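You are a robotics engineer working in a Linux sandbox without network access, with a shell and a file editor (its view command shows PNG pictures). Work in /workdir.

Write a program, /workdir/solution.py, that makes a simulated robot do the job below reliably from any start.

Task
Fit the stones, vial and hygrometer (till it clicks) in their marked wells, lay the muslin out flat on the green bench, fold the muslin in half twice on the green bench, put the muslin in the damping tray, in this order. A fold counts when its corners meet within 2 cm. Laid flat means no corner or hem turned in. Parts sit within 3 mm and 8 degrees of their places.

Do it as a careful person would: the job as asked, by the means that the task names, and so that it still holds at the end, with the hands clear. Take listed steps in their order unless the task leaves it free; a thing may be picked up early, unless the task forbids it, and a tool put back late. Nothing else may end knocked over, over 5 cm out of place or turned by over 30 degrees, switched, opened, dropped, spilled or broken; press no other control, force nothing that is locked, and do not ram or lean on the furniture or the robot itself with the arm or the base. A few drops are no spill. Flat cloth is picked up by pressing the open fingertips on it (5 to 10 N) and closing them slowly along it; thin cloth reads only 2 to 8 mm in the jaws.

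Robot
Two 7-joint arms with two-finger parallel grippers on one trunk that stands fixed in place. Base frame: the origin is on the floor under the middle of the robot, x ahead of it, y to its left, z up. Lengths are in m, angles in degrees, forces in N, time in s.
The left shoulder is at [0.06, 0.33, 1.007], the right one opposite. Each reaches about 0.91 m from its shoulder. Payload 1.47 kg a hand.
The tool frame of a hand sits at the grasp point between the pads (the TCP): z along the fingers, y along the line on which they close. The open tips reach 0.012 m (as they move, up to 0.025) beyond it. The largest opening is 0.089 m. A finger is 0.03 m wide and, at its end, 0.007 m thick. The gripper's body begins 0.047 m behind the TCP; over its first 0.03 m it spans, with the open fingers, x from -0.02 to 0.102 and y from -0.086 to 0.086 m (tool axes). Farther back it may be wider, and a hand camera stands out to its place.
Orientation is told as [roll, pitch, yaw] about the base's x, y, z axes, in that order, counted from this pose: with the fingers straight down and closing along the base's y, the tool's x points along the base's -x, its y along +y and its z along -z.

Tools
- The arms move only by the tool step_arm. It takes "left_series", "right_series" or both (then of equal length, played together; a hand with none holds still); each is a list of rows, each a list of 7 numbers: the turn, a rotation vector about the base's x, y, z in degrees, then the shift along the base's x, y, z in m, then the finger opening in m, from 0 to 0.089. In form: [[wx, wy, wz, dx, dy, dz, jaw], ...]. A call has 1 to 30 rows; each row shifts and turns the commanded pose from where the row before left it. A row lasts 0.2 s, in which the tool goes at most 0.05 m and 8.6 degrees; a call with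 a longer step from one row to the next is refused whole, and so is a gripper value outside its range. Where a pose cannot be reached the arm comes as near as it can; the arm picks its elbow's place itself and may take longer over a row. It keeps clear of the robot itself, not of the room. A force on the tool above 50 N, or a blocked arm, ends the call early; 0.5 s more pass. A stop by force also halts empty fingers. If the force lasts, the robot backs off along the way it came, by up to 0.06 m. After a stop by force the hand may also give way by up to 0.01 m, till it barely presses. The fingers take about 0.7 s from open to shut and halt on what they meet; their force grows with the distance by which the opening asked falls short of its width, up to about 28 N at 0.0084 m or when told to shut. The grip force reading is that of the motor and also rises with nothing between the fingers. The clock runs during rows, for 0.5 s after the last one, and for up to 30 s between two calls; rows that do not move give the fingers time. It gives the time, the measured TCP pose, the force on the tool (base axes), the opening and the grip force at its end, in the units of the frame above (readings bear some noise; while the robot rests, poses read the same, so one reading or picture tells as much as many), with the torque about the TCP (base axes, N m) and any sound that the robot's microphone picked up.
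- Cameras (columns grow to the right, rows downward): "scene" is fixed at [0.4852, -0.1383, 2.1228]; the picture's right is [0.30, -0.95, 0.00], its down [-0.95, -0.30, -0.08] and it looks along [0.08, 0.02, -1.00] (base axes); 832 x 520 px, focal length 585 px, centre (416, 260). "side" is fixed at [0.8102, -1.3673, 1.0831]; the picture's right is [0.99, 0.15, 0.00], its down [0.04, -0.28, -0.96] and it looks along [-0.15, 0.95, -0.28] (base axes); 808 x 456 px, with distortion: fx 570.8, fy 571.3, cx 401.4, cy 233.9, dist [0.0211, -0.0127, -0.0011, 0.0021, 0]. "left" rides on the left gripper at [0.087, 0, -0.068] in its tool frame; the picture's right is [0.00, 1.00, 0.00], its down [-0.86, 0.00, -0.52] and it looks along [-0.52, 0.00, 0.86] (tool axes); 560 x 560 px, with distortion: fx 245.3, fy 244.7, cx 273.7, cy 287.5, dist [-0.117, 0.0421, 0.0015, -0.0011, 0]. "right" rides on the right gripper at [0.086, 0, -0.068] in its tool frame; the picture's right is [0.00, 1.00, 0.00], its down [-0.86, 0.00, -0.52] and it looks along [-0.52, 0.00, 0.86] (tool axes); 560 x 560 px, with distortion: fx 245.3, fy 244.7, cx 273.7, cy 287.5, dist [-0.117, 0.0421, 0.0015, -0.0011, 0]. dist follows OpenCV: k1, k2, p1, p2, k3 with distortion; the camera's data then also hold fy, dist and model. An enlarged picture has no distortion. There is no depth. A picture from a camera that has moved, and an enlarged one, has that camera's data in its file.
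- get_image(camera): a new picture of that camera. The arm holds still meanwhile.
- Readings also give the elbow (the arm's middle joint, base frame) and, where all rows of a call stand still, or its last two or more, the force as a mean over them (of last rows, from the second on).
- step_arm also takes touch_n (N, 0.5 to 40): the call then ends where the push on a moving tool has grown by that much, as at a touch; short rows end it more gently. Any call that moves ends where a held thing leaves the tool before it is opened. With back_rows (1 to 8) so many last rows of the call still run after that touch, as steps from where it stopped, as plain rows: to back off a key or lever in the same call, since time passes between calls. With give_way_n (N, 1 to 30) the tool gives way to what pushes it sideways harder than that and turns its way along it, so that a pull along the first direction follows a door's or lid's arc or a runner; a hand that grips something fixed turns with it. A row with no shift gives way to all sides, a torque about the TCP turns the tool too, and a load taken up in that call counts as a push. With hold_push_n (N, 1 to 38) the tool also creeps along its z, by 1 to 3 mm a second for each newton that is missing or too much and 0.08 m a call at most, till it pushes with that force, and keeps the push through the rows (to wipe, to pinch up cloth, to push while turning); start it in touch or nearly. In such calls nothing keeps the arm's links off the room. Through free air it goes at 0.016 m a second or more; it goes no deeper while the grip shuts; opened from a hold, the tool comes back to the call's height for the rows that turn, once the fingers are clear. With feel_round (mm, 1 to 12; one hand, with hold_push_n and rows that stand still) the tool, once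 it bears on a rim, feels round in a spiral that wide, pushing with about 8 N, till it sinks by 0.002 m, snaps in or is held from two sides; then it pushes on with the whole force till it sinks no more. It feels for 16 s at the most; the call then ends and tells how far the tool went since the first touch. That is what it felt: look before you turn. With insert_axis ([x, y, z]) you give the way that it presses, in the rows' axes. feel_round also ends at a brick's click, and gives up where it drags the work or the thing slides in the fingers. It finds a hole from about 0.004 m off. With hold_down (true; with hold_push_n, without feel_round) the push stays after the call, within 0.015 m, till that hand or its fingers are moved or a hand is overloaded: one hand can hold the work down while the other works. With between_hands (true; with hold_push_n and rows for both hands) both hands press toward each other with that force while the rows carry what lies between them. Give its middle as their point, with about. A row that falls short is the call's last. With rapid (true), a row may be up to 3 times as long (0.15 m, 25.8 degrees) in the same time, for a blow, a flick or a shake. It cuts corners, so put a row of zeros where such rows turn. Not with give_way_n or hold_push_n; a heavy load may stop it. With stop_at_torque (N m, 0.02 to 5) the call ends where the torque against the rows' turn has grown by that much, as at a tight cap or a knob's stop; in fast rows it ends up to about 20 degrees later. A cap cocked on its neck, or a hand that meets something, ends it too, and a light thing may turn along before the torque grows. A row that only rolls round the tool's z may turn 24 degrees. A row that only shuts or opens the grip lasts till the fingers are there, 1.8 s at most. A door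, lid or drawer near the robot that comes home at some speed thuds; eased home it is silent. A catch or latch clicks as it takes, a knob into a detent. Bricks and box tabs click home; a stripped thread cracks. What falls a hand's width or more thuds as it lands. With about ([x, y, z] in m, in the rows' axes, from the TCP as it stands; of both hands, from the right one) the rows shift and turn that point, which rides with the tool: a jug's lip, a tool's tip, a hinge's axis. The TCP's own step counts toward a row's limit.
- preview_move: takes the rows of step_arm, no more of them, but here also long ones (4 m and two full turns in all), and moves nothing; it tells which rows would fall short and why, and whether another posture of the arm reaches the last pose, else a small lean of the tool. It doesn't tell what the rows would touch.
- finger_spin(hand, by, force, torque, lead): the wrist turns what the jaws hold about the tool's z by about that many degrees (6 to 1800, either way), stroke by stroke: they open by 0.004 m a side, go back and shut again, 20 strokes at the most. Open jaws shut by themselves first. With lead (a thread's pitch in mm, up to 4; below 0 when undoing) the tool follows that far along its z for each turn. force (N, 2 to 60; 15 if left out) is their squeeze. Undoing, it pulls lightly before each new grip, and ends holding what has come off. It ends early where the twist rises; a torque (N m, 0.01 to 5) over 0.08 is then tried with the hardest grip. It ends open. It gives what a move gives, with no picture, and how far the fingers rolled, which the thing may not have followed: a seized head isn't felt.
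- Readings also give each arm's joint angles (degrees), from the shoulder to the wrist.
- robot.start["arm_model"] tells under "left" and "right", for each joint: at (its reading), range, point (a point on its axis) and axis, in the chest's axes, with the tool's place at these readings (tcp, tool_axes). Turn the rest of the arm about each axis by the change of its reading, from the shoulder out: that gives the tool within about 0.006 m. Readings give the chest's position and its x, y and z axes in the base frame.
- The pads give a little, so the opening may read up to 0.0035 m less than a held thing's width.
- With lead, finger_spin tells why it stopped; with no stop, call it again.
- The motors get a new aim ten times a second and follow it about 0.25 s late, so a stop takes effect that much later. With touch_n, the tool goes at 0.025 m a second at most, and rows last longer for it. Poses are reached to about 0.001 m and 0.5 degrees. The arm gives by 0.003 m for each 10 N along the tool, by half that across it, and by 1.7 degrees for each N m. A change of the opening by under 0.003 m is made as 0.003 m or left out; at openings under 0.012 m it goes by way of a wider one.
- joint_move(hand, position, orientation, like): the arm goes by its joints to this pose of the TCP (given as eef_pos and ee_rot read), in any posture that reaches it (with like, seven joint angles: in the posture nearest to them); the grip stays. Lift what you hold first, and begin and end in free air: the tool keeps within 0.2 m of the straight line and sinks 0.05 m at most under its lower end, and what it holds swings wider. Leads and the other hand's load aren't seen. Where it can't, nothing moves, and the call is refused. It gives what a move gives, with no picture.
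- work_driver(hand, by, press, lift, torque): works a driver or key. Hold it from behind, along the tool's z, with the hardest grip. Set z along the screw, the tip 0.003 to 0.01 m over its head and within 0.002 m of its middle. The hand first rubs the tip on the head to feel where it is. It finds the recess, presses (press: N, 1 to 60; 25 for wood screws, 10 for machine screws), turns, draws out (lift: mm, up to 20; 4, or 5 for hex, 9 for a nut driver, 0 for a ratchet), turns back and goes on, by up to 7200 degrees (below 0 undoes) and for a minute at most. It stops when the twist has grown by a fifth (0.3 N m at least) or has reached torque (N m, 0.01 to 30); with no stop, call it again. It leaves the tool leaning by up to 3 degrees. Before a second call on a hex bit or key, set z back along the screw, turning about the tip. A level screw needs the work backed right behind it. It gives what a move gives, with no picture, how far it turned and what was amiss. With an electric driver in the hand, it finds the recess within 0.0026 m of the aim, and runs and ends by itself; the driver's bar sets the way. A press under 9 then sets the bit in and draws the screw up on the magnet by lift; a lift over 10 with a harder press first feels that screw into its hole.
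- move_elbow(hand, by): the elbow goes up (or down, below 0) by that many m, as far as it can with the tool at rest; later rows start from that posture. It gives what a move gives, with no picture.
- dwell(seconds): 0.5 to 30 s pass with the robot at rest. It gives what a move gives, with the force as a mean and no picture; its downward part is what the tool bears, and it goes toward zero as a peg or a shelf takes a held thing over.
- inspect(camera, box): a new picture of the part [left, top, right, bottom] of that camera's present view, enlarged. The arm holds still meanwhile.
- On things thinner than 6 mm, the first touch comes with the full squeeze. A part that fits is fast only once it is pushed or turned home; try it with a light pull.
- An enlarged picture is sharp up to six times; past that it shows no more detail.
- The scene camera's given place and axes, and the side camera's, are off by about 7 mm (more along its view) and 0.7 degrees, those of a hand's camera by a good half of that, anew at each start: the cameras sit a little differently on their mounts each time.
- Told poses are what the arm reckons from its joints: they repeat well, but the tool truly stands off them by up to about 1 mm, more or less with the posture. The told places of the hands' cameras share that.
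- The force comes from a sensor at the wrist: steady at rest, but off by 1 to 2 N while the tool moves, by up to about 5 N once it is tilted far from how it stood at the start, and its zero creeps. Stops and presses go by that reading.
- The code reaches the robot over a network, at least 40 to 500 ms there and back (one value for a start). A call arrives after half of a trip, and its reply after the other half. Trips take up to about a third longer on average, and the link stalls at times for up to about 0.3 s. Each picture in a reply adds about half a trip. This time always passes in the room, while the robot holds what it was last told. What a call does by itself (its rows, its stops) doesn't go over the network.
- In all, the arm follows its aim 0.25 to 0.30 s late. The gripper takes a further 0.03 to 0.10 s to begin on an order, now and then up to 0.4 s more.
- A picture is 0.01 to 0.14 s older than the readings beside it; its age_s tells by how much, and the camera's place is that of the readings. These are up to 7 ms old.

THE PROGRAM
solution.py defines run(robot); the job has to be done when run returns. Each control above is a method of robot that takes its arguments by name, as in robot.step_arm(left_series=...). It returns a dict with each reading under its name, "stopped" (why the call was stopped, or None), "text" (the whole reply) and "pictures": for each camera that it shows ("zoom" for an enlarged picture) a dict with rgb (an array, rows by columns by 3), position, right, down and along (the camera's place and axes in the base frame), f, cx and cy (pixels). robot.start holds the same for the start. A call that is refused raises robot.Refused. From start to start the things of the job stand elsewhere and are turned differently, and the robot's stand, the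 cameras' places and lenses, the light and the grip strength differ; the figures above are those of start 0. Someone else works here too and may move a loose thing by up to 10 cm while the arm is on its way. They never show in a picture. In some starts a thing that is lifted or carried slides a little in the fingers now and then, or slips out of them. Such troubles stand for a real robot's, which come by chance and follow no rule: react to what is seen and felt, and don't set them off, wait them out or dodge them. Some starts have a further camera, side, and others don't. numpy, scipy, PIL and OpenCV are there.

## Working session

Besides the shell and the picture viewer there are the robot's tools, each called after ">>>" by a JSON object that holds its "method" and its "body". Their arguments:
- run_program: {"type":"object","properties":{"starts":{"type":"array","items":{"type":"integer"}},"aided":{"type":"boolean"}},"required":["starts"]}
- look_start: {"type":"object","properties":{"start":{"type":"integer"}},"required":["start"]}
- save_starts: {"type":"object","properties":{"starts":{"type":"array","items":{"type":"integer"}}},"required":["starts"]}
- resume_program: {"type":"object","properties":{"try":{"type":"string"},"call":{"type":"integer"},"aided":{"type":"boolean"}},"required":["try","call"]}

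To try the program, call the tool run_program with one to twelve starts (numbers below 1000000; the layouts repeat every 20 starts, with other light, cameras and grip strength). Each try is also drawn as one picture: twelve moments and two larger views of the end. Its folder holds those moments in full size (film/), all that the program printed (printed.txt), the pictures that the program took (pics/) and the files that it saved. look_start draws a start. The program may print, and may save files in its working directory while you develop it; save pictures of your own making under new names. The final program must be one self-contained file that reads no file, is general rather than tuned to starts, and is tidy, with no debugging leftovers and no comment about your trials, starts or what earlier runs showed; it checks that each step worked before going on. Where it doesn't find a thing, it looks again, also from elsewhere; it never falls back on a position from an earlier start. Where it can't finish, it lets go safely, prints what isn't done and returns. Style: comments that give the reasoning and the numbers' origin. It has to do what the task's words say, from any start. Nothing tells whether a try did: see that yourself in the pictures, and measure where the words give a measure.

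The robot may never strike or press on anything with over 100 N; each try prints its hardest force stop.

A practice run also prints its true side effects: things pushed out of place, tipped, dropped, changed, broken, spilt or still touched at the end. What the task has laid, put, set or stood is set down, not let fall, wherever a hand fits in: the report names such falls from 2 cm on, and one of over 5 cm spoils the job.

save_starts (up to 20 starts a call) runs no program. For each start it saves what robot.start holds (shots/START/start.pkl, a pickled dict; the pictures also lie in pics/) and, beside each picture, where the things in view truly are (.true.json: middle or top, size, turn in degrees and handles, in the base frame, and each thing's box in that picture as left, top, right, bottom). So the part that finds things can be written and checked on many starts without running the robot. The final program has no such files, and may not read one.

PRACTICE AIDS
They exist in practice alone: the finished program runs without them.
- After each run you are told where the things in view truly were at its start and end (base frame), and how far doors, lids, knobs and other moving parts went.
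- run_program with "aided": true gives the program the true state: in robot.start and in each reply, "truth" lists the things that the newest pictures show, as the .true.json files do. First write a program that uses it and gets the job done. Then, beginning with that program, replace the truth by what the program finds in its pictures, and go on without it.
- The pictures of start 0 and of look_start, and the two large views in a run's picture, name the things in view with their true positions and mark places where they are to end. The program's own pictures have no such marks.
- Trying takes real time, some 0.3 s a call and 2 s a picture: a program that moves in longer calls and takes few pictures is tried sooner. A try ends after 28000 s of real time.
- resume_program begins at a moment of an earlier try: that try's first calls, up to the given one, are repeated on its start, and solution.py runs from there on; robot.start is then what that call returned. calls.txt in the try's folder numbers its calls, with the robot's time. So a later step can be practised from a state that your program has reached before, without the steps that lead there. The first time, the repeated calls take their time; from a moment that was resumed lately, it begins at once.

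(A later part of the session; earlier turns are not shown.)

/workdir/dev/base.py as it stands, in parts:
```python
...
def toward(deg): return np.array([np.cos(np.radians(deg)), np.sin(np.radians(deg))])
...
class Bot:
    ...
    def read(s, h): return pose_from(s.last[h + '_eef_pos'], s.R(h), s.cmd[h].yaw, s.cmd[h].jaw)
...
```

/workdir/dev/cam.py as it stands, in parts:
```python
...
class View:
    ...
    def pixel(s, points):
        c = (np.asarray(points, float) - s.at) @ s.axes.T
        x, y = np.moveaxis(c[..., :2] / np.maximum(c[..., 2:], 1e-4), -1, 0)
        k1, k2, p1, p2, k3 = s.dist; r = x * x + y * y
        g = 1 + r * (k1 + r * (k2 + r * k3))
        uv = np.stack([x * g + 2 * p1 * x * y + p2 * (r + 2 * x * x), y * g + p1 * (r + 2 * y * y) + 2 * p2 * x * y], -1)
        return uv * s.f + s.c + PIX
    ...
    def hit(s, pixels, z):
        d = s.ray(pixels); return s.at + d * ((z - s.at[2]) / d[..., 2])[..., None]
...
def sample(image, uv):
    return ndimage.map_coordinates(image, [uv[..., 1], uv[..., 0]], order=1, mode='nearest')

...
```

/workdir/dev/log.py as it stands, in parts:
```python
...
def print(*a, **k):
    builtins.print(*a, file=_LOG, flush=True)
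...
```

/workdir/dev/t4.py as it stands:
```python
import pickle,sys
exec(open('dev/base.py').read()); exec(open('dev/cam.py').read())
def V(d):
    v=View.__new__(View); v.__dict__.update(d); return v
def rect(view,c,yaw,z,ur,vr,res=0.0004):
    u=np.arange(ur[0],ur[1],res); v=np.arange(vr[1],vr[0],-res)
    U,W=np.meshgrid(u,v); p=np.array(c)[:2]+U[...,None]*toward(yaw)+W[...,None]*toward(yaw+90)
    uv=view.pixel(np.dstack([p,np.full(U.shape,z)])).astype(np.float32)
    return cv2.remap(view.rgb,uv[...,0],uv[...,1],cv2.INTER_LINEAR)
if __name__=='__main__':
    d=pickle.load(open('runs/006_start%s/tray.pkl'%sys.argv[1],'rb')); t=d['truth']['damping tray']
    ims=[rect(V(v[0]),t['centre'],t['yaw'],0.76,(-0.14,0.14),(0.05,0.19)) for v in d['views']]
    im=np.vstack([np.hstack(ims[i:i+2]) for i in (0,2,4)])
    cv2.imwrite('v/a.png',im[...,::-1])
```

View /workdir/v/a.png

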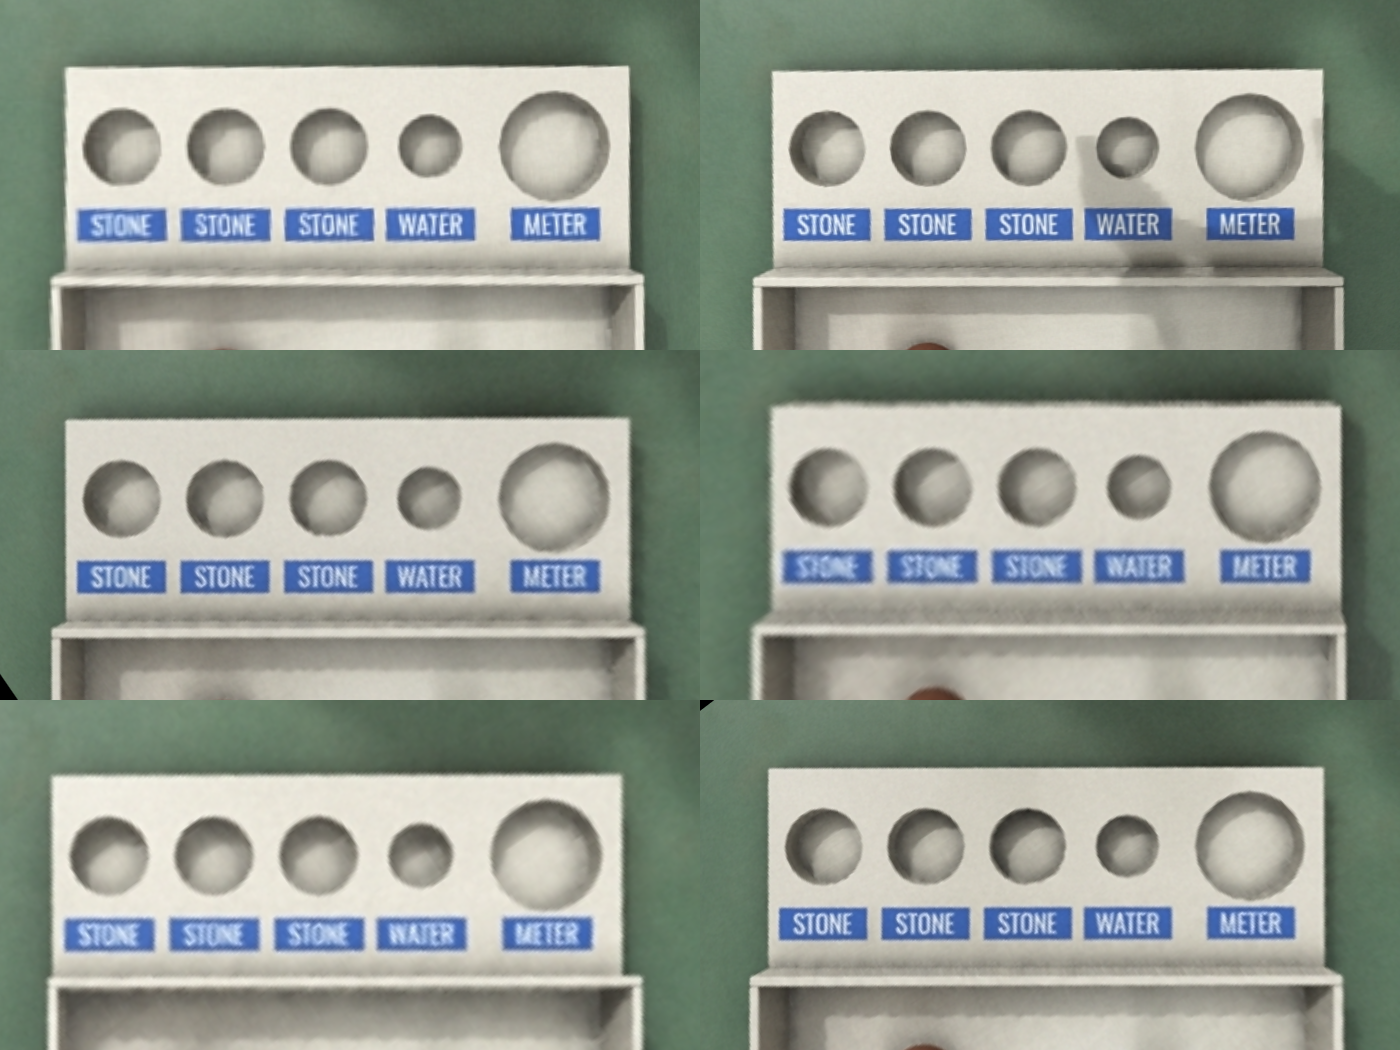

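```bash
cd /workdir; cat > dev/t5.py <<'E'
exec(open('dev/t4.py').read().split("if __name__")[0])
import copy
U0=np.array([-0.097,-0.053,-0.009,0.034,0.087]); R0=np.array([.0165,.0165,.0165,.0135,.0235])
def moved(v,R,x):
    w=copy.copy(v); w.at=v.at+R@x[:3]; w.axes=v.axes@Rot.from_rotvec(R@x[3:6]).as_matrix().T; return w
def edges(view,c,r,z,span):
    g=ndimage.gaussian_filter(view.rgb[...,0].astype(float),0.6)
    a=np.arange(0,360,10); d=np.array([toward(k) for k in a]); t=np.arange(-span,span,0.0001)
    P=c+d[:,None]*(r+t)[None,:,None]
    uv=view.pixel(np.dstack([P,np.full(P.shape[:2],z)])); pr=np.log(sample(g,uv))
    gr=ndimage.gaussian_filter1d(pr,4,axis=1,order=1); k=gr.argmax(1)
    return uv[np.arange(len(a)),k]
for s in range(8):
    d=pickle.load(open('runs/006_start%d/tray.pkl'%s,'rb')); t=d['truth']['damping tray']
    c=np.array(t['centre'][:2]); u=toward(t['yaw']); v=toward(t['yaw']+90)
    views=[(V(w[0]),w[2]) for w in d['views']]; 
    x=np.r_[np.zeros(6),U0,np.full(5,0.139),R0,0.745]
    for it,span in enumerate((0.007,0.004,0.002,0.002)):
        E=[[edges(moved(w,R,x),c+x[6+i]*u+x[11+i]*v,x[16+i],x[21],span) for i in range(5)] for w,R in views]
        def res(x):
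            out=[]
            for (w,R),e in zip(views,E):
                m=moved(w,R,x)
                for i in range(5): out.append(np.linalg.norm(m.hit(e[i],x[21])[:,:2]-(c+x[6+i]*u+x[11+i]*v),axis=1)-x[16+i])
            return np.r_[np.concatenate(out)/0.0003,x[:3]/0.003,x[3:6]/0.007]
        r=optimize.least_squares(res,x,loss='soft_l1',x_scale=0.001); x=r.x
    print(s,'dt',(x[:3]*1e3).round(1),'rot',np.degrees(x[3:6]).round(2),'u',(x[6:11]*1e3).round(1),'v',(x[11:16]*1e3).round(1),'r',(x[16:21]*1e3).round(1),'z',x[21].round(4),'med',(np.median(abs(r.fun))*0.3).round(2))
E
python3 dev/t5.py
```

```text
0 dt [-1.  -0.2  0.1] rot [-0.09  0.18 -0.21] u [-96.8 -53.   -9.3  33.4  86.2] v [130.5 130.7 131.  131.2 131.5] r [16.2 16.2 16.1 13.2 23.2] z 0.7458 med 0.13
1 dt [1.8 3.3 2. ] rot [ 0.99  0.03 -0.61] u [-94.3 -50.4  -6.5  36.4  89.4] v [128.7 129.8 130.9 132.  133.2] r [16.1 16.  16.  13.  23. ] z 0.7425 med 0.21
2 dt [0.3 1.1 0.3] rot [ 0.13 -0.02  0.12] u [-94.  -50.3  -6.7  36.1  88.7] v [131.9 131.7 131.5 131.3 131. ] r [16.1 16.1 16.  13.  23.1] z 0.7456 med 0.12
3 dt [0.4 0.3 0.3] rot [-0.06 -0.28 -0.14] u [-95.6 -51.8  -8.   34.9  87.8] v [129.8 130.1 130.4 130.8 131. ] r [16.2 16.2 16.1 13.1 23.2] z 0.7457 med 0.18
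4 dt [-0.5 -1.6  0.3] rot [-0.21  0.3  -0.25] u [-96.3 -52.5  -8.8  34.   86.8] v [131.4 131.7 132.  132.2 132.4] r [16.1 16.1 16.  13.1 23.2] z 0.7452 med 0.14
5 dt [2.  1.1 4.1] rot [ 0.23 -0.83  0.37] u [-95.9 -52.1  -8.5  34.1  86.6] v [133.2 132.4 131.6 130.8 129.9] r [16.1 16.1 16.  13.  23. ] z 0.7449 med 0.19
6 dt [-1.8  1.   1.6] rot [-0.25  0.2   0.37] u [-96.1 -52.8  -9.3  33.2  85.6] v [143.  129.  129.3 129.6 130. ] r [11.9 16.1 16.  13.1 23.1] z 0.7455 med 0.17
7 dt [ 1.2 -0.4  1.6] rot [-0.69 -0.46  0.92] u [-95.6 -51.9  -8.2  34.5  87.2] v [132.1 131.5 130.8 130.2 129.4] r [16.1 16.1 16.  13.1 23.1] z 0.7451 med 0.18
```

```bash
cd /workdir; cat > dev/t6.py <<'E'
exec(open('dev/t5.py').read().split("for s in range")[0])
def edges2(view,P,N,z,span,g):
    t=np.arange(-span,span,0.0001)
    Q=P[:,None]+N[:,None]*t[None,:,None]
    uv=view.pixel(np.dstack([Q,np.full(Q.shape[:2],z)])); pr=sample(g,uv)
    gr=ndimage.gaussian_filter1d(pr,4,axis=1,order=1); k=gr.argmax(1)
    return uv[np.arange(len(P)),k]
A=np.array([toward(k) for k in range(0,360,10)])
def model(x):
    P,N=[],[]
    for i in range(5):
        P.append(np.array([x[0+i],0.131])+A*x[5+i]); N.append(A)
        c=np.array([x[10+i],x[15]]); t=np.linspace(-.8,.8,7)
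        for s in (-1,1):
            P.append(c+np.c_[t*x[16],np.full(7,s*x[17])]); N.append(np.tile([0,s],(7,1)))
            P.append(c+np.c_[np.full(3,s*x[16]),t[::3]*x[17]]); N.append(np.tile([s,0],(3,1)))
    t=np.linspace(-.8,.8,10)
    P.append(np.c_[t*0.11,np.full(10,x[18])]); N.append(np.tile([0,-1],(10,1)))
    for s in (-1,1): P.append(np.c_[np.full(10,s*x[19]),0.125+t*0.03]); N.append(np.tile([-s,0],(10,1)))
    return np.vstack(P),np.vstack(N).astype(float)
for s in range(8):
    d=pickle.load(open('runs/006_start%d/tray.pkl'%s,'rb')); t=d['truth']['damping tray']
    views=[(V(w[1]) if 0 else V(w[0]),w[2]) for w in d['views']]; 
    U=[-0.0955,-0.0518,-0.008,0.0347,0.0874]
    x=np.r_[np.zeros(6),t['centre'][:2],t['yaw']/57.3,0.7455,U,R0,U,0.098,0.019,0.007,0.165,0.12]
    def world(x):
        P,N=model(x[10:]); M=np.array([toward(x[8]*57.3),toward(x[8]*57.3+90)]); return x[6:8]+P@M,N@M
    G=[ndimage.gaussian_filter(w.rgb[...,0].astype(float),0.6) for w,R in views]
    for it,span in enumerate((0.004,0.003,0.002,0.0015)):
        P,N=world(x); E=[edges2(moved(w,R,x),P,N,x[9],span,g) for (w,R),g in zip(views,G)]
        def res(x):
            P,N=world(x)
            out=[np.sum((moved(w,R,x).hit(e,x[9])[:,:2]-P)*N,1) for (w,R),e in zip(views,E)]
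            return np.r_[np.concatenate(out)/0.0003,x[:3]/0.003,x[3:6]/0.007]
        r=optimize.least_squares(res,x,loss='soft_l1',x_scale=0.001); x=r.x
    print(s,'dt',(x[:3]*1e3).round(1),'rot',np.degrees(x[3:6]).round(2),'dc',((x[6:8]-t['centre'][:2])*1e3).round(1),'z',x[9].round(4),'med',(np.median(abs(r.fun))*0.3).round(2)); print('   ',(x[10:]*1e3).round(1).tolist())
E
python3 dev/t6.py; python3 - <<'E'
import sys; sys.argv=['',0]
import os; os.chdir('/workdir')
exec(open('dev/t4.py').read().split("if __name__")[0])
ims=[]
for s in (0,1,5):
    d=pickle.load(open('runs/006_start%d/tray.pkl'%s,'rb'))
    ims.append(np.hstack([d['views'][k][0]['rgb'] for k in (0,1,5)]))
cv2.imwrite('v/a.png',np.vstack(ims)[...,::-1])
E
```

```text
0 dt [-0.8 -0.3 -1.5] rot [-0.1   0.23 -0.25] dc [-0.6  0.1] z 0.7465 med 0.1
    [-95.9, -52.0, -8.0, 34.9, 87.9, 16.5, 16.5, 16.4, 13.4, 23.4, -96.2, -52.1, -8.0, 35.1, 88.2, 97.9, 18.9, 6.9, 165.0, 119.9]
1 dt [1.9 3.4 0.5] rot [ 1.1   0.08 -1.02] dc [5.8 0. ] z 0.7431 med 0.2
    [-96.4, -52.2, -8.2, 34.9, 88.2, 16.2, 16.2, 16.2, 13.2, 23.2, -96.6, -52.3, -8.1, 35.3, 88.6, 97.7, 18.8, 6.8, 165.3, 120.6]
2 dt [ 0.6  1.2 -1.5] rot [ 0.2   0.   -0.15] dc [-1.2 -0.7] z 0.7465 med 0.1
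    [-95.8, -51.9, -8.0, 35.0, 87.9, 16.4, 16.4, 16.4, 13.4, 23.4, -96.2, -52.1, -8.0, 35.1, 88.2, 98.0, 18.8, 6.9, 165.2, 120.1]
3 dt [ 0.4  0.3 -0.9] rot [-0.05 -0.23 -0.23] dc [ 0.8 -0.9] z 0.7464 med 0.11
    [-96.0, -52.0, -8.1, 34.9, 87.9, 16.5, 16.5, 16.4, 13.4, 23.5, -96.2, -52.1, -8.0, 35.1, 88.3, 97.9, 18.9, 6.9, 165.0, 119.9]
4 dt [-0.3 -1.7 -1.3] rot [-0.23  0.34 -0.24] dc [0.1 1. ] z 0.7461 med 0.12
    [-95.9, -52.0, -8.1, 34.9, 87.9, 16.4, 16.4, 16.3, 13.4, 23.4, -96.2, -52.2, -8.0, 35.1, 88.3, 97.9, 18.9, 6.9, 165.1, 120.0]
5 dt [2.3 0.8 2.2] rot [ 0.23 -0.79  0.04] dc [ 2.4 -0.3] z 0.7458 med 0.19
    [-95.6, -51.5, -7.7, 35.2, 87.9, 16.5, 16.4, 16.3, 13.4, 23.3, -96.0, -51.8, -7.8, 35.3, 88.1, 98.0, 18.8, 6.9, 165.0, 119.8]
6 dt [-1.   0.9 -1.6] rot [-0.45  0.18  1.09] dc [-1.7  2.2] z 0.7462 med 0.11
    [-96.0, -51.9, -8.0, 35.0, 88.0, 16.5, 16.5, 16.4, 13.5, 23.5, -96.3, -52.1, -8.0, 35.2, 88.4, 97.9, 18.9, 6.9, 165.0, 120.0]
7 dt [ 1.3 -0.3  0. ] rot [-0.66 -0.41  0.83] dc [ 2.1 -0.3] z 0.7459 med 0.17
    [-95.7, -51.8, -7.9, 35.0, 87.8, 16.4, 16.4, 16.3, 13.4, 23.4, -96.0, -52.0, -8.1, 35.1, 88.1, 98.0, 18.9, 6.9, 165.0, 119.8]
```

View /workdir/v/a.png

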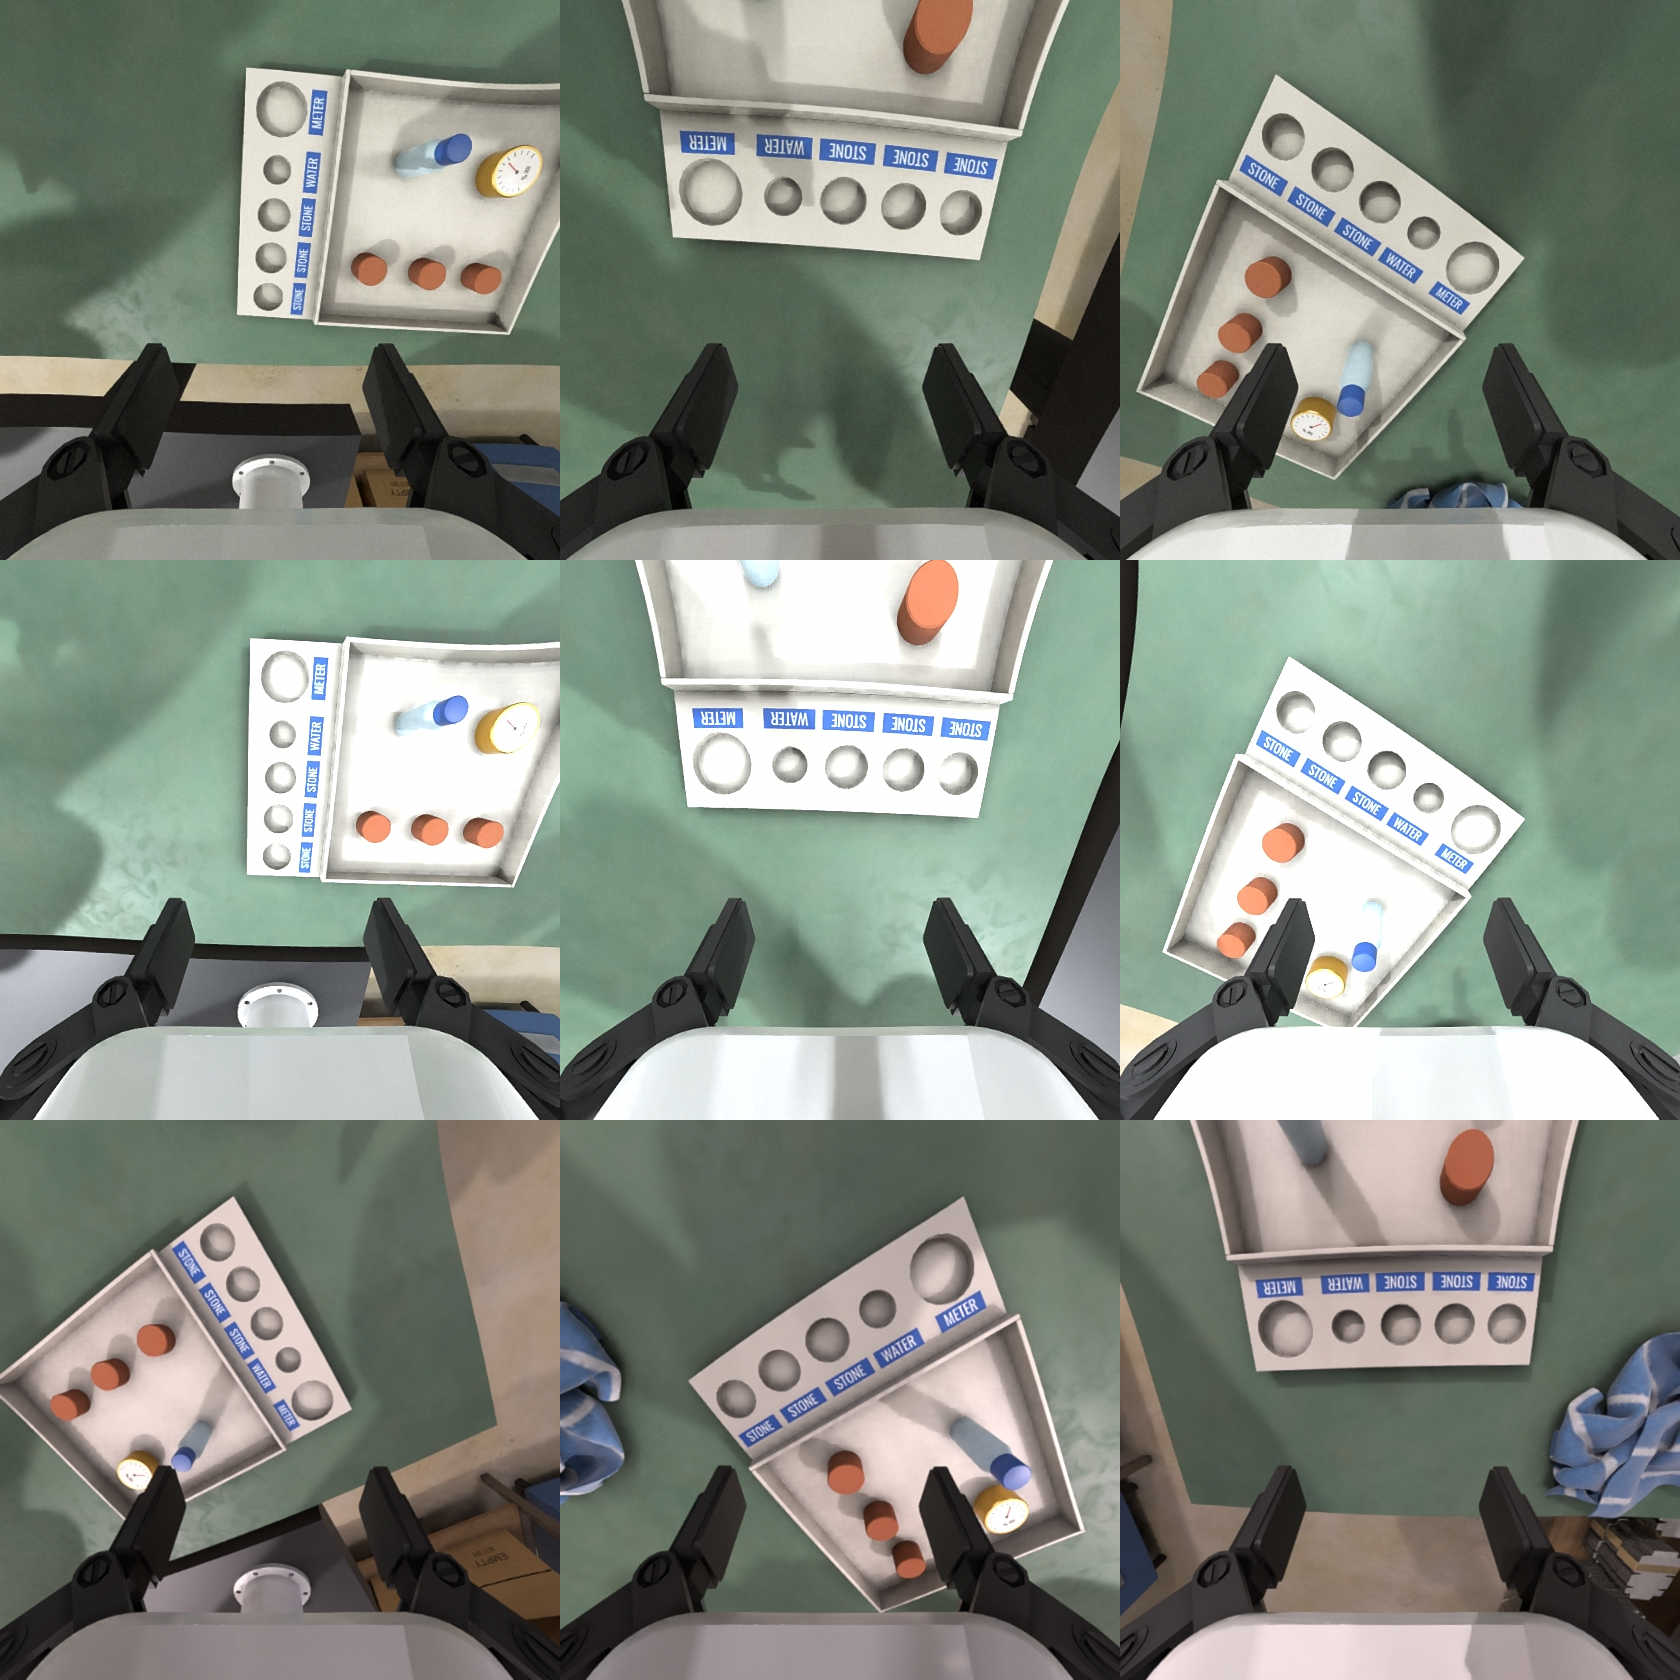

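```bash
cd /workdir; cat > dev/t7.py <<'E'
exec(open('dev/t6.py').read().split("for s in range(8)")[0])
U=[-0.096,-0.052,-0.008,0.035,0.088]
GEO=np.r_[U,.0165,.0165,.0165,.0135,.0235,U,0.098,0.019,0.007,0.165,0.12]
P0,N0=model(GEO)
def moved(v,R,x):
    w=copy.copy(v); w.at=v.at+R@x[:3]; w.axes=v.axes@Rot.from_rotvec(R@x[3:6]).as_matrix().T; 
    w.f=v.f*(1+x[10]); w.c=v.c+x[11:13]*245; w.dist=v.dist+[x[13],0,0,0,0]; return w
for s in (0,1,5,7):
  for lens in (1e-6,0.03):
    d=pickle.load(open('runs/006_start%d/tray.pkl'%s,'rb')); t=d['truth']['damping tray']
    views=[(V(w[0]),w[2]) for w in d['views']]; 
    x=np.r_[np.zeros(6),t['centre'][:2],t['yaw']/57.3,0.746,np.zeros(4)]
    def world(x):
        M=np.array([toward(x[8]*57.3),toward(x[8]*57.3+90)]); return x[6:8]+P0@M,N0@M
    G=[ndimage.gaussian_filter(w.rgb[...,0].astype(float),0.6) for w,R in views]
    for it,span in enumerate((0.004,0.004,0.003,0.003,0.002)):
        P,N=world(x); E=[edges2(moved(w,R,x),P,N,x[9],span,g) for (w,R),g in zip(views,G)]
        def res(x):
            P,N=world(x)
            out=[np.sum((moved(w,R,x).hit(e,x[9])[:,:2]-P)*N,1) for (w,R),e in zip(views,E)]
            return np.r_[np.concatenate(out)/0.0003,x[:3]/0.003,x[3:6]/0.007,x[10:]/lens]
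        r=optimize.least_squares(res,x,loss='soft_l1',x_scale=0.001); x=r.x
    print(s,'dt',(x[:3]*1e3).round(1),'rot',np.degrees(x[3:6]).round(2),'dc',((x[6:8]-t['centre'][:2])*1e3).round(1),'z',x[9].round(4),'med',(np.median(abs(r.fun))*0.3).round(2),x[10:].round(4))
    if lens<0.01:
      for (w,R),g in zip(views,G):
        y=x.copy()
        for span in (0.004,0.003,0.002):
            P,N=world(y); e=edges2(moved(w,R,x),P,N,y[9],span,g)
            def res(q):
                y[6:10]=q; P,N=world(y); return np.sum((moved(w,R,x).hit(e,y[9])[:,:2]-P)*N,1)/0.0003
            r=optimize.least_squares(res,y[6:10].copy(),loss='soft_l1',x_scale=0.001); y[6:10]=r.x
        print('      ',((y-x)[6:10]*1e3).round(1),(np.median(abs(r.fun))*0.3).round(2))
E
python3 dev/t7.py
```

```text
0 dt [-0.8 -0.2 -1.7] rot [-0.06  0.23 -0.41] dc [-0.2 -0. ] z 0.7465 med 0.11 [-0.  0.  0.  0.]
       [ 0.2 -0.1 -0.1 -0.2] 0.1
       [-0.   0.1  0.3  0. ] 0.1
       [ 0.1 -0.1  0.1 -0.1] 0.1
       [-0.1  0.1 -0.   0.1] 0.19
       [-0.1  0.  -0.3 -0. ] 0.12
       [-0.   0.1 -0.2  0.1] 0.1
0 dt [-0.9 -0.3 -1.6] rot [-0.06  0.14 -0.42] dc [-0.1 -0. ] z 0.7466 med 0.12 [-0.001  -0.0001  0.0017 -0.0005]
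1 dt [1.9 3.4 1.5] rot [ 1.03  0.04 -0.72] dc [ 5. -0.] z 0.743 med 0.31 [ 0.  0.  0. -0.]
       [0.2 0.  0.5 0.3] 0.29
       [0.4 0.2 2.  0.4] 0.19
       [ 0.1 -0.3  1.3  0.2] 0.29
       [-0.2 -0.1 -1.   0.3] 0.43
       [-0.3 -0.  -1.5 -0.2] 0.3
       [-0.1  0.1 -2.  -0.5] 0.26
1 dt [2.1 3.4 0.7] rot [ 0.85  0.09 -0.8 ] dc [ 5. -0.] z 0.743 med 0.31 [0.0035 0.0034 0.0001 0.0004]
5 dt [2.4 0.7 1.7] rot [ 0.22 -0.79  0.02] dc [ 2.1 -0.3] z 0.7457 med 0.2 [ 0.  0. -0. -0.]
       [ 0.2  0.  -0.1  0.5] 0.11
       [-0.2  0.   1.1  0.2] 0.12
       [ 0.1  0.   0.8 -0. ] 0.13
       [-0.2 -0.2 -0.3 -0.6] 0.18
       [ 0.1 -0.2 -0.1  0.2] 0.2
       [-0.1  0.  -2.  -0.6] 0.1
5 dt [2.4 0.7 1.6] rot [-0.31 -0.51 -0.1 ] dc [ 2.3 -0.2] z 0.7458 med 0.19 [ 0.0001  0.0102 -0.0049  0.0023]
7 dt [ 1.4 -0.3 -0.4] rot [-0.66 -0.4   0.8 ] dc [ 2.  -0.2] z 0.7459 med 0.19 [-0. -0. -0.  0.]
       [-0.   0.1  0.2 -0.1] 0.1
       [-0.1 -0.2 -0.5  0.2] 0.09
       [ 0.   0.2  0.5 -0. ] 0.13
       [-0.   0.   0.1 -0.4] 0.19
       [ 0.4 -0.  -1.2 -0.1] 0.2
       [-0.2 -0.2  0.3  0.1] 0.1
7 dt [ 1.4 -0.4  0. ] rot [-0.61 -0.22  0.94] dc [ 2.2 -0.3] z 0.7458 med 0.18 [-0.0013 -0.0017 -0.004   0.0018]
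```

```bash
cd /workdir; python3 - <<'E'
import pickle
for s in range(20):
    d=pickle.load(open('shots/%d/start.pkl'%s,'rb'))
    print(s,d['chest position'],d['chest axes'][0],d['left_eef_pos'],d['left_ee_rot'],d['right_eef_pos'],d['right_ee_rot'],list(d['pictures']))
for s in (0,1,5):
    d=pickle.load(open('runs/006_start%d/tray.pkl'%s,'rb')); print(d['truth']['damping tray'],d['shift'])
E
head -30 runs/006_start1/log.txt | cut -c1-200; head -30 runs/006_start1/calls.txt | cut -c1-200
```

```text
0 [-0.0001, 0.0001, 1.007] [1.0, -0.0002, 0.0] [0.3893, 0.0367, 1.0751] [-0.1, 0.0, 0.0] [0.2722, -0.6697, 1.0248] [0.0, 0.0, 0.0] ['scene', 'right', 'left', 'side']
1 [0.0001, 0.0002, 1.0071] [1.0, 0.0, 0.0] [0.4625, 0.0245, 1.0229] [0.0, 0.0, 0.0] [0.4735, -0.3511, 1.0641] [-0.2, -0.1, 0.3] ['scene', 'right', 'left', 'side']
2 [0.0001, -0.0, 1.007] [1.0, -0.0002, 0.0] [0.461, 0.0383, 1.0098] [0.0, 0.0, -0.1] [0.4687, -0.3718, 0.9957] [0.0, 0.0, 0.0] ['scene', 'right', 'left', 'side']
3 [0.0, 0.0002, 1.0071] [1.0, -0.0002, 0.0] [0.3829, 0.0829, 1.0805] [0.0, 0.0, 0.0] [0.3953, -0.3329, 1.0817] [0.0, 0.0, -0.1] ['scene', 'right', 'left', 'side']
4 [0.0002, -0.0, 1.0071] [1.0, -0.0002, 0.0] [0.3903, 0.0346, 1.0769] [0.1, 0.0, 0.0] [0.4706, -0.4518, 0.9997] [0.0, 0.0, -0.1] ['scene', 'right', 'left', 'side']
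5 [0.0001, -0.0, 1.007] [1.0, -0.0002, 0.0] [0.3768, 0.1053, 1.0693] [0.0, 0.0, 0.0] [0.4936, -0.262, 0.9956] [0.0, 0.0, 0.0] ['scene', 'right', 'left', 'side']
6 [-0.0002, -0.0, 1.0068] [1.0, -0.0002, 0.0] [0.4339, 0.1605, 1.0528] [0.0, 0.0, 0.0] [0.5342, -0.245, 0.9812] [0.1, 0.0, 0.0] ['scene', 'right', 'left', 'side']
7 [-0.0002, -0.0001, 1.0071] [1.0, -0.0002, 0.0] [0.4512, 0.1027, 1.0115] [0.0, 0.0, 0.0] [0.3864, -0.2554, 1.0822] [0.0, -0.1, -0.1] ['scene', 'right', 'left', 'side']
8 [0.0001, -0.0, 1.0069] [1.0, -0.0002, 0.0] [0.4621, 0.027, 1.0782] [0.0, -0.1, 0.0] [0.2529, -0.6814, 1.0462] [0.2, -0.1, -0.1] ['scene', 'right', 'left', 'side']
9 [0.0002, -0.0, 1.007] [1.0, -0.0002, 0.0] [0.4314, 0.1688, 1.016] [0.0, -0.1, -0.1] [0.4051, -0.2235, 1.054] [0.0, 0.0, 0.0] ['scene', 'right', 'left', 'side']
10 [-0.0, 0.0, 1.0071] [1.0, 0.0, 0.0] [0.3906, -0.0284, 1.0513] [0.0, -0.1, 0.0] [0.376, -0.4674, 1.0803] [0.0, 0.0, 0.0] ['scene', 'right', 'left', 'side']
11 [0.0, -0.0001, 1.007] [1.0, -0.0002, 0.0] [0.4598, 0.0527, 1.0011] [0.0, 0.0, 0.0] [0.3616, -0.3346, 1.0824] [-0.1, -0.1, 0.0] ['scene', 'right', 'left', 'side']
12 [-0.0001, 0.0001, 1.0071] [1.0, -0.0002, 0.0] [0.512, 0.0782, 1.0604] [0.0, 0.0, 0.0] [0.447, -0.4589, 1.0066] [-0.1, 0.1, 0.1] ['scene', 'right', 'left', 'side']
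13 [-0.0, -0.0, 1.007] [1.0, -0.0002, 0.0] [0.4229, 0.187, 1.0281] [0.0, 0.0, 0.0] [0.4767, -0.2418, 1.0017] [0.0, 0.0, -0.1] ['scene', 'right', 'left', 'side']
14 [0.0003, 0.0001, 1.0069] [1.0, -0.0002, 0.0] [0.4628, -0.0038, 1.0261] [0.0, 0.0, 0.0] [0.4363, -0.4496, 1.0684] [0.0, -0.1, -0.1] ['scene', 'right', 'left', 'side']
15 [0.0001, 0.0001, 1.0069] [1.0, -0.0002, 0.0] [0.4456, 0.124, 1.0232] [0.0, 0.0, 0.0] [0.4255, -0.1822, 1.0116] [0.0, 0.0, -0.1] ['scene', 'right', 'left', 'side']
16 [0.0001, -0.0, 1.007] [1.0, -0.0002, 0.0] [0.4412, 0.1394, 1.0293] [0.1, 0.1, 0.0] [0.3683, -0.279, 1.0815] [0.0, 0.0, 0.0] ['scene', 'right', 'left', 'side']
17 [-0.0001, -0.0, 1.007] [1.0, -0.0002, 0.0] [0.4557, 0.0799, 1.0319] [0.0, 0.0, -0.1] [0.4125, -0.3597, 1.0819] [-0.1, 0.0, 0.1] ['scene', 'right', 'left', 'side']
18 [0.0001, 0.0, 1.0069] [1.0, -0.0002, 0.0] [0.389, 0.0483, 1.0822] [0.0, -0.1, 0.0] [0.3654, -0.2848, 1.0816] [-0.1, 0.0, -0.1] ['scene', 'right', 'left', 'side']
19 [0.0003, 0.0001, 1.0072] [1.0, -0.0002, 0.0] [0.4438, 0.1309, 0.9993] [0.0, 0.0, 0.0] [0.4137, -0.2679, 1.041] [0.0, 0.0, 0.0] ['scene', 'right', 'left', 'side']
{'name': 'damping tray', 'centre': [0.473, -0.455, 0.745], 'size': [0.24, 0.33, 0.03], 'yaw': -3.0, 'tilt': 0, 'foot_top_z': [0.73, 0.76]} {'left': array([-0.00381987,  0.00332279,  0.0047027 ]), 'right': array([0.0011635 , 0.0014174 , 0.00597001])}
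{'name': 'damping tray', 'centre': [0.417, -0.452, 0.745], 'size': [0.24, 0.33, 0.03], 'yaw': -1.0, 'tilt': 0, 'foot_top_z': [0.73, 0.76]} {'left': array([ 0.00627904, -0.00406313, -0.00101517]), 'right': array([ 0.00502223, -0.00315553, -0.00311219])}
{'name': 'damping tray', 'centre': [0.411, -0.387, 0.745], 'size': [0.24, 0.33, 0.03], 'yaw': -176.0, 'tilt': 0, 'foot_top_z': [0.73, 0.76]} {'left': array([0.00121474, 0.0009302 , 0.00268172]), 'right': array([0.0061694 , 0.00069512, 0.0004981 ])}
x0 0.3 yc 0.07270758025257601
shift left [ 0.0063 -0.0041 -0.001 ] 0.27
shift right [ 0.005  -0.0032 -0.0031] 0.27
look0 truth [[0.617, 0.384, 0.731], [0.698, 0.328, 0.743], [0.575, 0.279, 0.753], [0.521, 0.374, 0.731]] 0.16 0.807
round 0 area 0.0190 [([0.622, 0.259], 136, np.float64(0.0)), ([0.679, 0.287], 119, np.float64(0.05)), ([0.699, 0.33], 120, np.float64(0.03)), ([0.695, 0.351], 91, np.float64(0.23)), ([0.662, 0.366], 1
pinched left t 54.8 real 79 [0.5526, 0.3649, 0.7617] [-0.1, 0.6, 171.1] F [0.7, -0.7, 8.5] w 0.0048 g 18.4 j7 -11.6
up left t 60.4 real 99 [0.4194, -0.0667, 1.2358] [6.4, 7.7, 171.5] F [0.2, -0.1, -0.3] w 0.002 g 28.3 j7 43.6
look1 truth [[0.358, 0.006, 0.732], [0.474, 0.043, 0.731], [0.291, 0.191, 0.734], [0.299, 0.273, 0.731]] 0.29 0.791
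round 1 area 0.0342 [([0.356, 0.008], 90, np.float64(0.77)), ([0.424, 0.018], 97, np.float64(0.23)), ([0.469, 0.039], 108, np.float64(0.21)), ([0.47, 0.07], 159, np.float64(0.0)), ([0.459, 0.089], 141
pinched left t 96.5 real 175 [0.3061, 0.2951, 0.7574] [-0.1, 0.2, -177.8] F [0.4, -0.8, 6.9] w 0.0048 g 3.2 j7 -7.7
pinched right t 96.5 real 175 [0.3552, 0.0165, 0.7565] [-0.2, 0.0, -178.5] F [-0.6, 0.8, 8.2] w 0.0016 g 28.1 j7 31.5
up left t 101.7 real 199 [0.4994, 0.2107, 1.1294] [-0.1, 0.0, -90.1] F [0.3, -0.4, -0.4] w 0.0023 g 27.5 j7 96.9
up right t 101.7 real 199 [0.4996, -0.0644, 1.1279] [-0.1, -0.2, 90.3] F [-0.3, 0.2, 0.0] w 0.0016 g 27.5 j7 113.1
stopped in row 5 (right hand): the force on the tool changed by as much as was asked; the commanded pose now lies on the row's line, as far along as the tool got
taut left t 103.5 real 205 [0.4988, 0.226, 1.1296] [-0.1, -0.1, -90.1] F [0.3, -1.9, -0.3] w 0.0023 g 27.6 j7 94.3
taut right t 103.5 real 205 [0.4992, -0.079, 1.1278] [-0.1, -0.3, 90.3] F [-0.3, 2.1, 0.4] w 0.0016 g 28.3 j7 112.6
span 0.2970055737195634
look2 truth [[0.298, -0.097, 0.731], [0.571, 0.004, 0.731], [0.459, 0.329, 0.736], [0.299, 0.206, 0.731]] 0.68 0.767
round 2 area 0.0807 [([0.322, -0.105], 109, np.float64(0.16)), ([0.366, -0.087], 145, np.float64(0.0)), ([0.568, 0.005], 97, np.float64(0.84)), ([0.456, 0.329], 88, np.float64(0.93)), ([0.285, 0.197],
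pinched left t 145.3 real 282 [0.454, 0.3187, 0.7559] [0.0, -0.6, -23.4] F [0.3, -4.1, 8.0] w 0.0016 g 27.5 j7 139.9
pinched right t 145.3 real 282 [0.5589, 0.0148, 0.7563] [0.3, -0.2, 68.2] F [-3.3, 4.9, 7.2] w 0.002 g 27.6 j7 171.5
up left t 149.2 real 295 [0.4999, 0.2332, 1.1285] [-0.1, -0.2, -89.9] F [0.3, -0.4, 0.2] w 0.0016 g 27.7 j7 107.3
up right t 149.2 real 295 [0.4992, -0.0887, 1.1263] [0.0, 0.2, 90.0] F [-0.2, 0.5, 0.3] w 0.002 g 27.7 j7 130.7
stopped in row 3 (left hand): the force on the tool changed by as much as was asked; the commanded pose now lies on the row's line, as far along as the tool got
taut left t 150.5 real 299 [0.5005, 0.238, 1.1285] [-0.1, -0.2, -89.8] F [0.4, -1.4, 0.1] w 0.0016 g 27.6 j7 107.1
taut right t 150.5 real 299 [0.4998, -0.0929, 1.127] [0.0, 0.1, 90.0] F [-0.2, 2.2, 0.2] w 0.002 g 27.5 j7 130.4
span 0.32290414019773156
look3 truth [[0.581, -0.145, 0.731], [0.334, -0.099, 0.732], [0.336, 0.228, 0.747], [0.604, 0.195, 0.731]] 0.85 0.752
round 3 area 0.1020 [([0.576, -0.145], 96, np.float64(0.47)), ([0.601, 0.194], 88, np.float64(0.14)), ([0.309, 0.233], 81, np.float64(0.37)), ([0.304, -0.12], 101, np.float64(0.68))] 0.352434480595563
pinched left t 185.3 real 369 [0.3161, 0.2234, 0.7561] [0.6, 0.0, -144.3] F [1.2, -2.5, 5.2] w 0.002 g 25.8 j7 86.0
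1 0.1 s get_image
2 0.4 s get_image
3 0.7 s get_image
4 1.0 s get_image
5 6.7 s step_arm
6 6.8 s get_image
7 7.2 s get_image
8 9.5 s step_arm
9 9.7 s get_image
10 9.9 s inspect
11 13.5 s step_arm
12 13.7 s get_image
13 14.0 s inspect
14 16.6 s step_arm
15 16.8 s get_image
16 17.1 s inspect
17 20.7 s step_arm
18 20.8 s get_image
19 21.1 s inspect
20 25.7 s step_arm
21 25.9 s get_image
22 26.1 s inspect
23 30.1 s step_arm
24 30.3 s get_image
25 30.6 s inspect
26 37.2 s step_arm
27 39.7 s step_arm
28 39.9 s inspect
29 42.0 s step_arm
30 42.3 s inspect
```

```bash
cd /workdir; cat > dev/t8.py <<'E'
exec(open('dev/t7.py').read().split("def moved")[0].replace("exec(open('dev/t6.py').read().split(\"for s in range(8)\")[0])","exec(open('dev/t6.py').read().split('for s in range(8)')[0])"))
def moved(v,R,x,p):
    w=copy.copy(v); B=Rot.from_rotvec([x[10],x[11],0]).as_matrix()
    w.at=p+B@(v.at+R@x[:3]-p); w.axes=v.axes@Rot.from_rotvec(R@x[3:6]).as_matrix().T@B.T; return w
for s in range(8):
  for tilt in (1e-6,0.03):
    d=pickle.load(open('runs/006_start%d/tray.pkl'%s,'rb')); t=d['truth']['damping tray']
    views=[(V(w[0]),w[2],np.array(w[3])) for w in d['views']]; 
    x=np.r_[np.zeros(6),t['centre'][:2],t['yaw']/57.3,0.746,np.zeros(3)]
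    def world(x):
        M=np.array([toward(x[8]*57.3),toward(x[8]*57.3+90)]); return x[6:8]+P0@M+x[12]*N0@M,N0@M
    G=[ndimage.gaussian_filter(w.rgb[...,0].astype(float),0.6) for w,R,p in views]
    for it,span in enumerate((0.004,0.004,0.003,0.003,0.002)):
        P,N=world(x); E=[edges2(moved(w,R,x,p),P,N,x[9],span,g) for (w,R,p),g in zip(views,G)]
        def res(x):
            P,N=world(x)
            out=[np.sum((moved(w,R,x,p).hit(e,x[9])[:,:2]-P)*N,1) for (w,R,p),e in zip(views,E)]
            return np.r_[np.concatenate(out)/0.0003,x[:3]/0.003,x[3:6]/0.007,x[10:12]/tilt,(x[9]-0.746)/0.00003]
        r=optimize.least_squares(res,x,loss='soft_l1',x_scale=0.001); x=r.x
    print(s,'dt',(x[:3]*1e3).round(1),'rot',np.degrees(x[3:6]).round(2),'dc',((x[6:8]-t['centre'][:2])*1e3).round(1),'z',x[9].round(4),'med',(np.median(abs(r.fun))*0.3).round(3),np.degrees(x[10:12]).round(2),(x[12]*1e3).round(2))
E
python3 dev/t8.py
```

```text
0 dt [-0.8 -0.2 -1.4] rot [-0.05  0.21 -0.39] dc [-0.2 -0. ] z 0.7463 med 0.113 [ 0. -0.] -0.05
0 dt [-0.8 -0.4 -1.5] rot [-0.2   0.21  0.  ] dc [-1.1  0.2] z 0.7463 med 0.109 [ 0.06 -0.03] -0.04
1 dt [1.6 3.4 1.2] rot [ 1.12  0.1  -1.07] dc [ 5.9 -0. ] z 0.7433 med 0.219 [ 0. -0.] -0.3
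1 dt [1.6 2.7 0.9] rot [0.61 0.14 0.31] dc [2.6 0.7] z 0.7435 med 0.193 [ 0.28 -0.04] -0.29
2 dt [ 0.6  1.2 -1.3] rot [ 0.24 -0.03 -0.28] dc [-1.5 -0.7] z 0.7462 med 0.109 [-0. -0.] -0.11
2 dt [ 0.7  1.1 -1.3] rot [ 0.24 -0.05 -0.37] dc [-1.6 -0.9] z 0.7462 med 0.108 [-0.05 -0.04] -0.11
3 dt [ 0.4  0.4 -0.7] rot [-0.02 -0.25 -0.3 ] dc [ 0.9 -1. ] z 0.7462 med 0.122 [-0.  0.] -0.04
3 dt [ 0.3  0.7 -0.8] rot [ 0.15 -0.2  -0.74] dc [ 1.7 -1.4] z 0.7463 med 0.116 [-0.03  0.1 ] -0.04
4 dt [-0.3 -1.7 -1.3] rot [-0.21  0.34 -0.32] dc [0.2 0.9] z 0.746 med 0.149 [0. 0.] -0.09
4 dt [-0.5 -1.7 -1.4] rot [-0.23  0.38 -0.23] dc [-0.1  1.2] z 0.746 med 0.122 [0.09 0.06] -0.09
5 dt [2.4 0.7 1.5] rot [ 0.24 -0.76 -0.07] dc [ 1.9 -0.3] z 0.7459 med 0.193 [0. 0.] -0.08
5 dt [2.2 1.1 1.4] rot [ 0.47 -0.7  -0.69] dc [-0.3  0. ] z 0.746 med 0.183 [0.14 0.22] -0.08
6 dt [-1.   1.  -1.3] rot [-0.41  0.17  1.02] dc [-1.7  2. ] z 0.746 med 0.112 [-0. -0.] -0.05
6 dt [-0.8  1.  -1.2] rot [-0.42  0.13  1.15] dc [-1.6  2.1] z 0.746 med 0.11 [-0.07 -0.05] -0.05
7 dt [ 1.4 -0.3 -0.5] rot [-0.63 -0.39  0.71] dc [ 1.8 -0.2] z 0.746 med 0.18 [-0.  0.] -0.07
7 dt [ 1.5  0.3 -0.4] rot [-0.32 -0.43 -0.04] dc [-0.4  0. ] z 0.746 med 0.128 [-0.13  0.14] -0.08
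```

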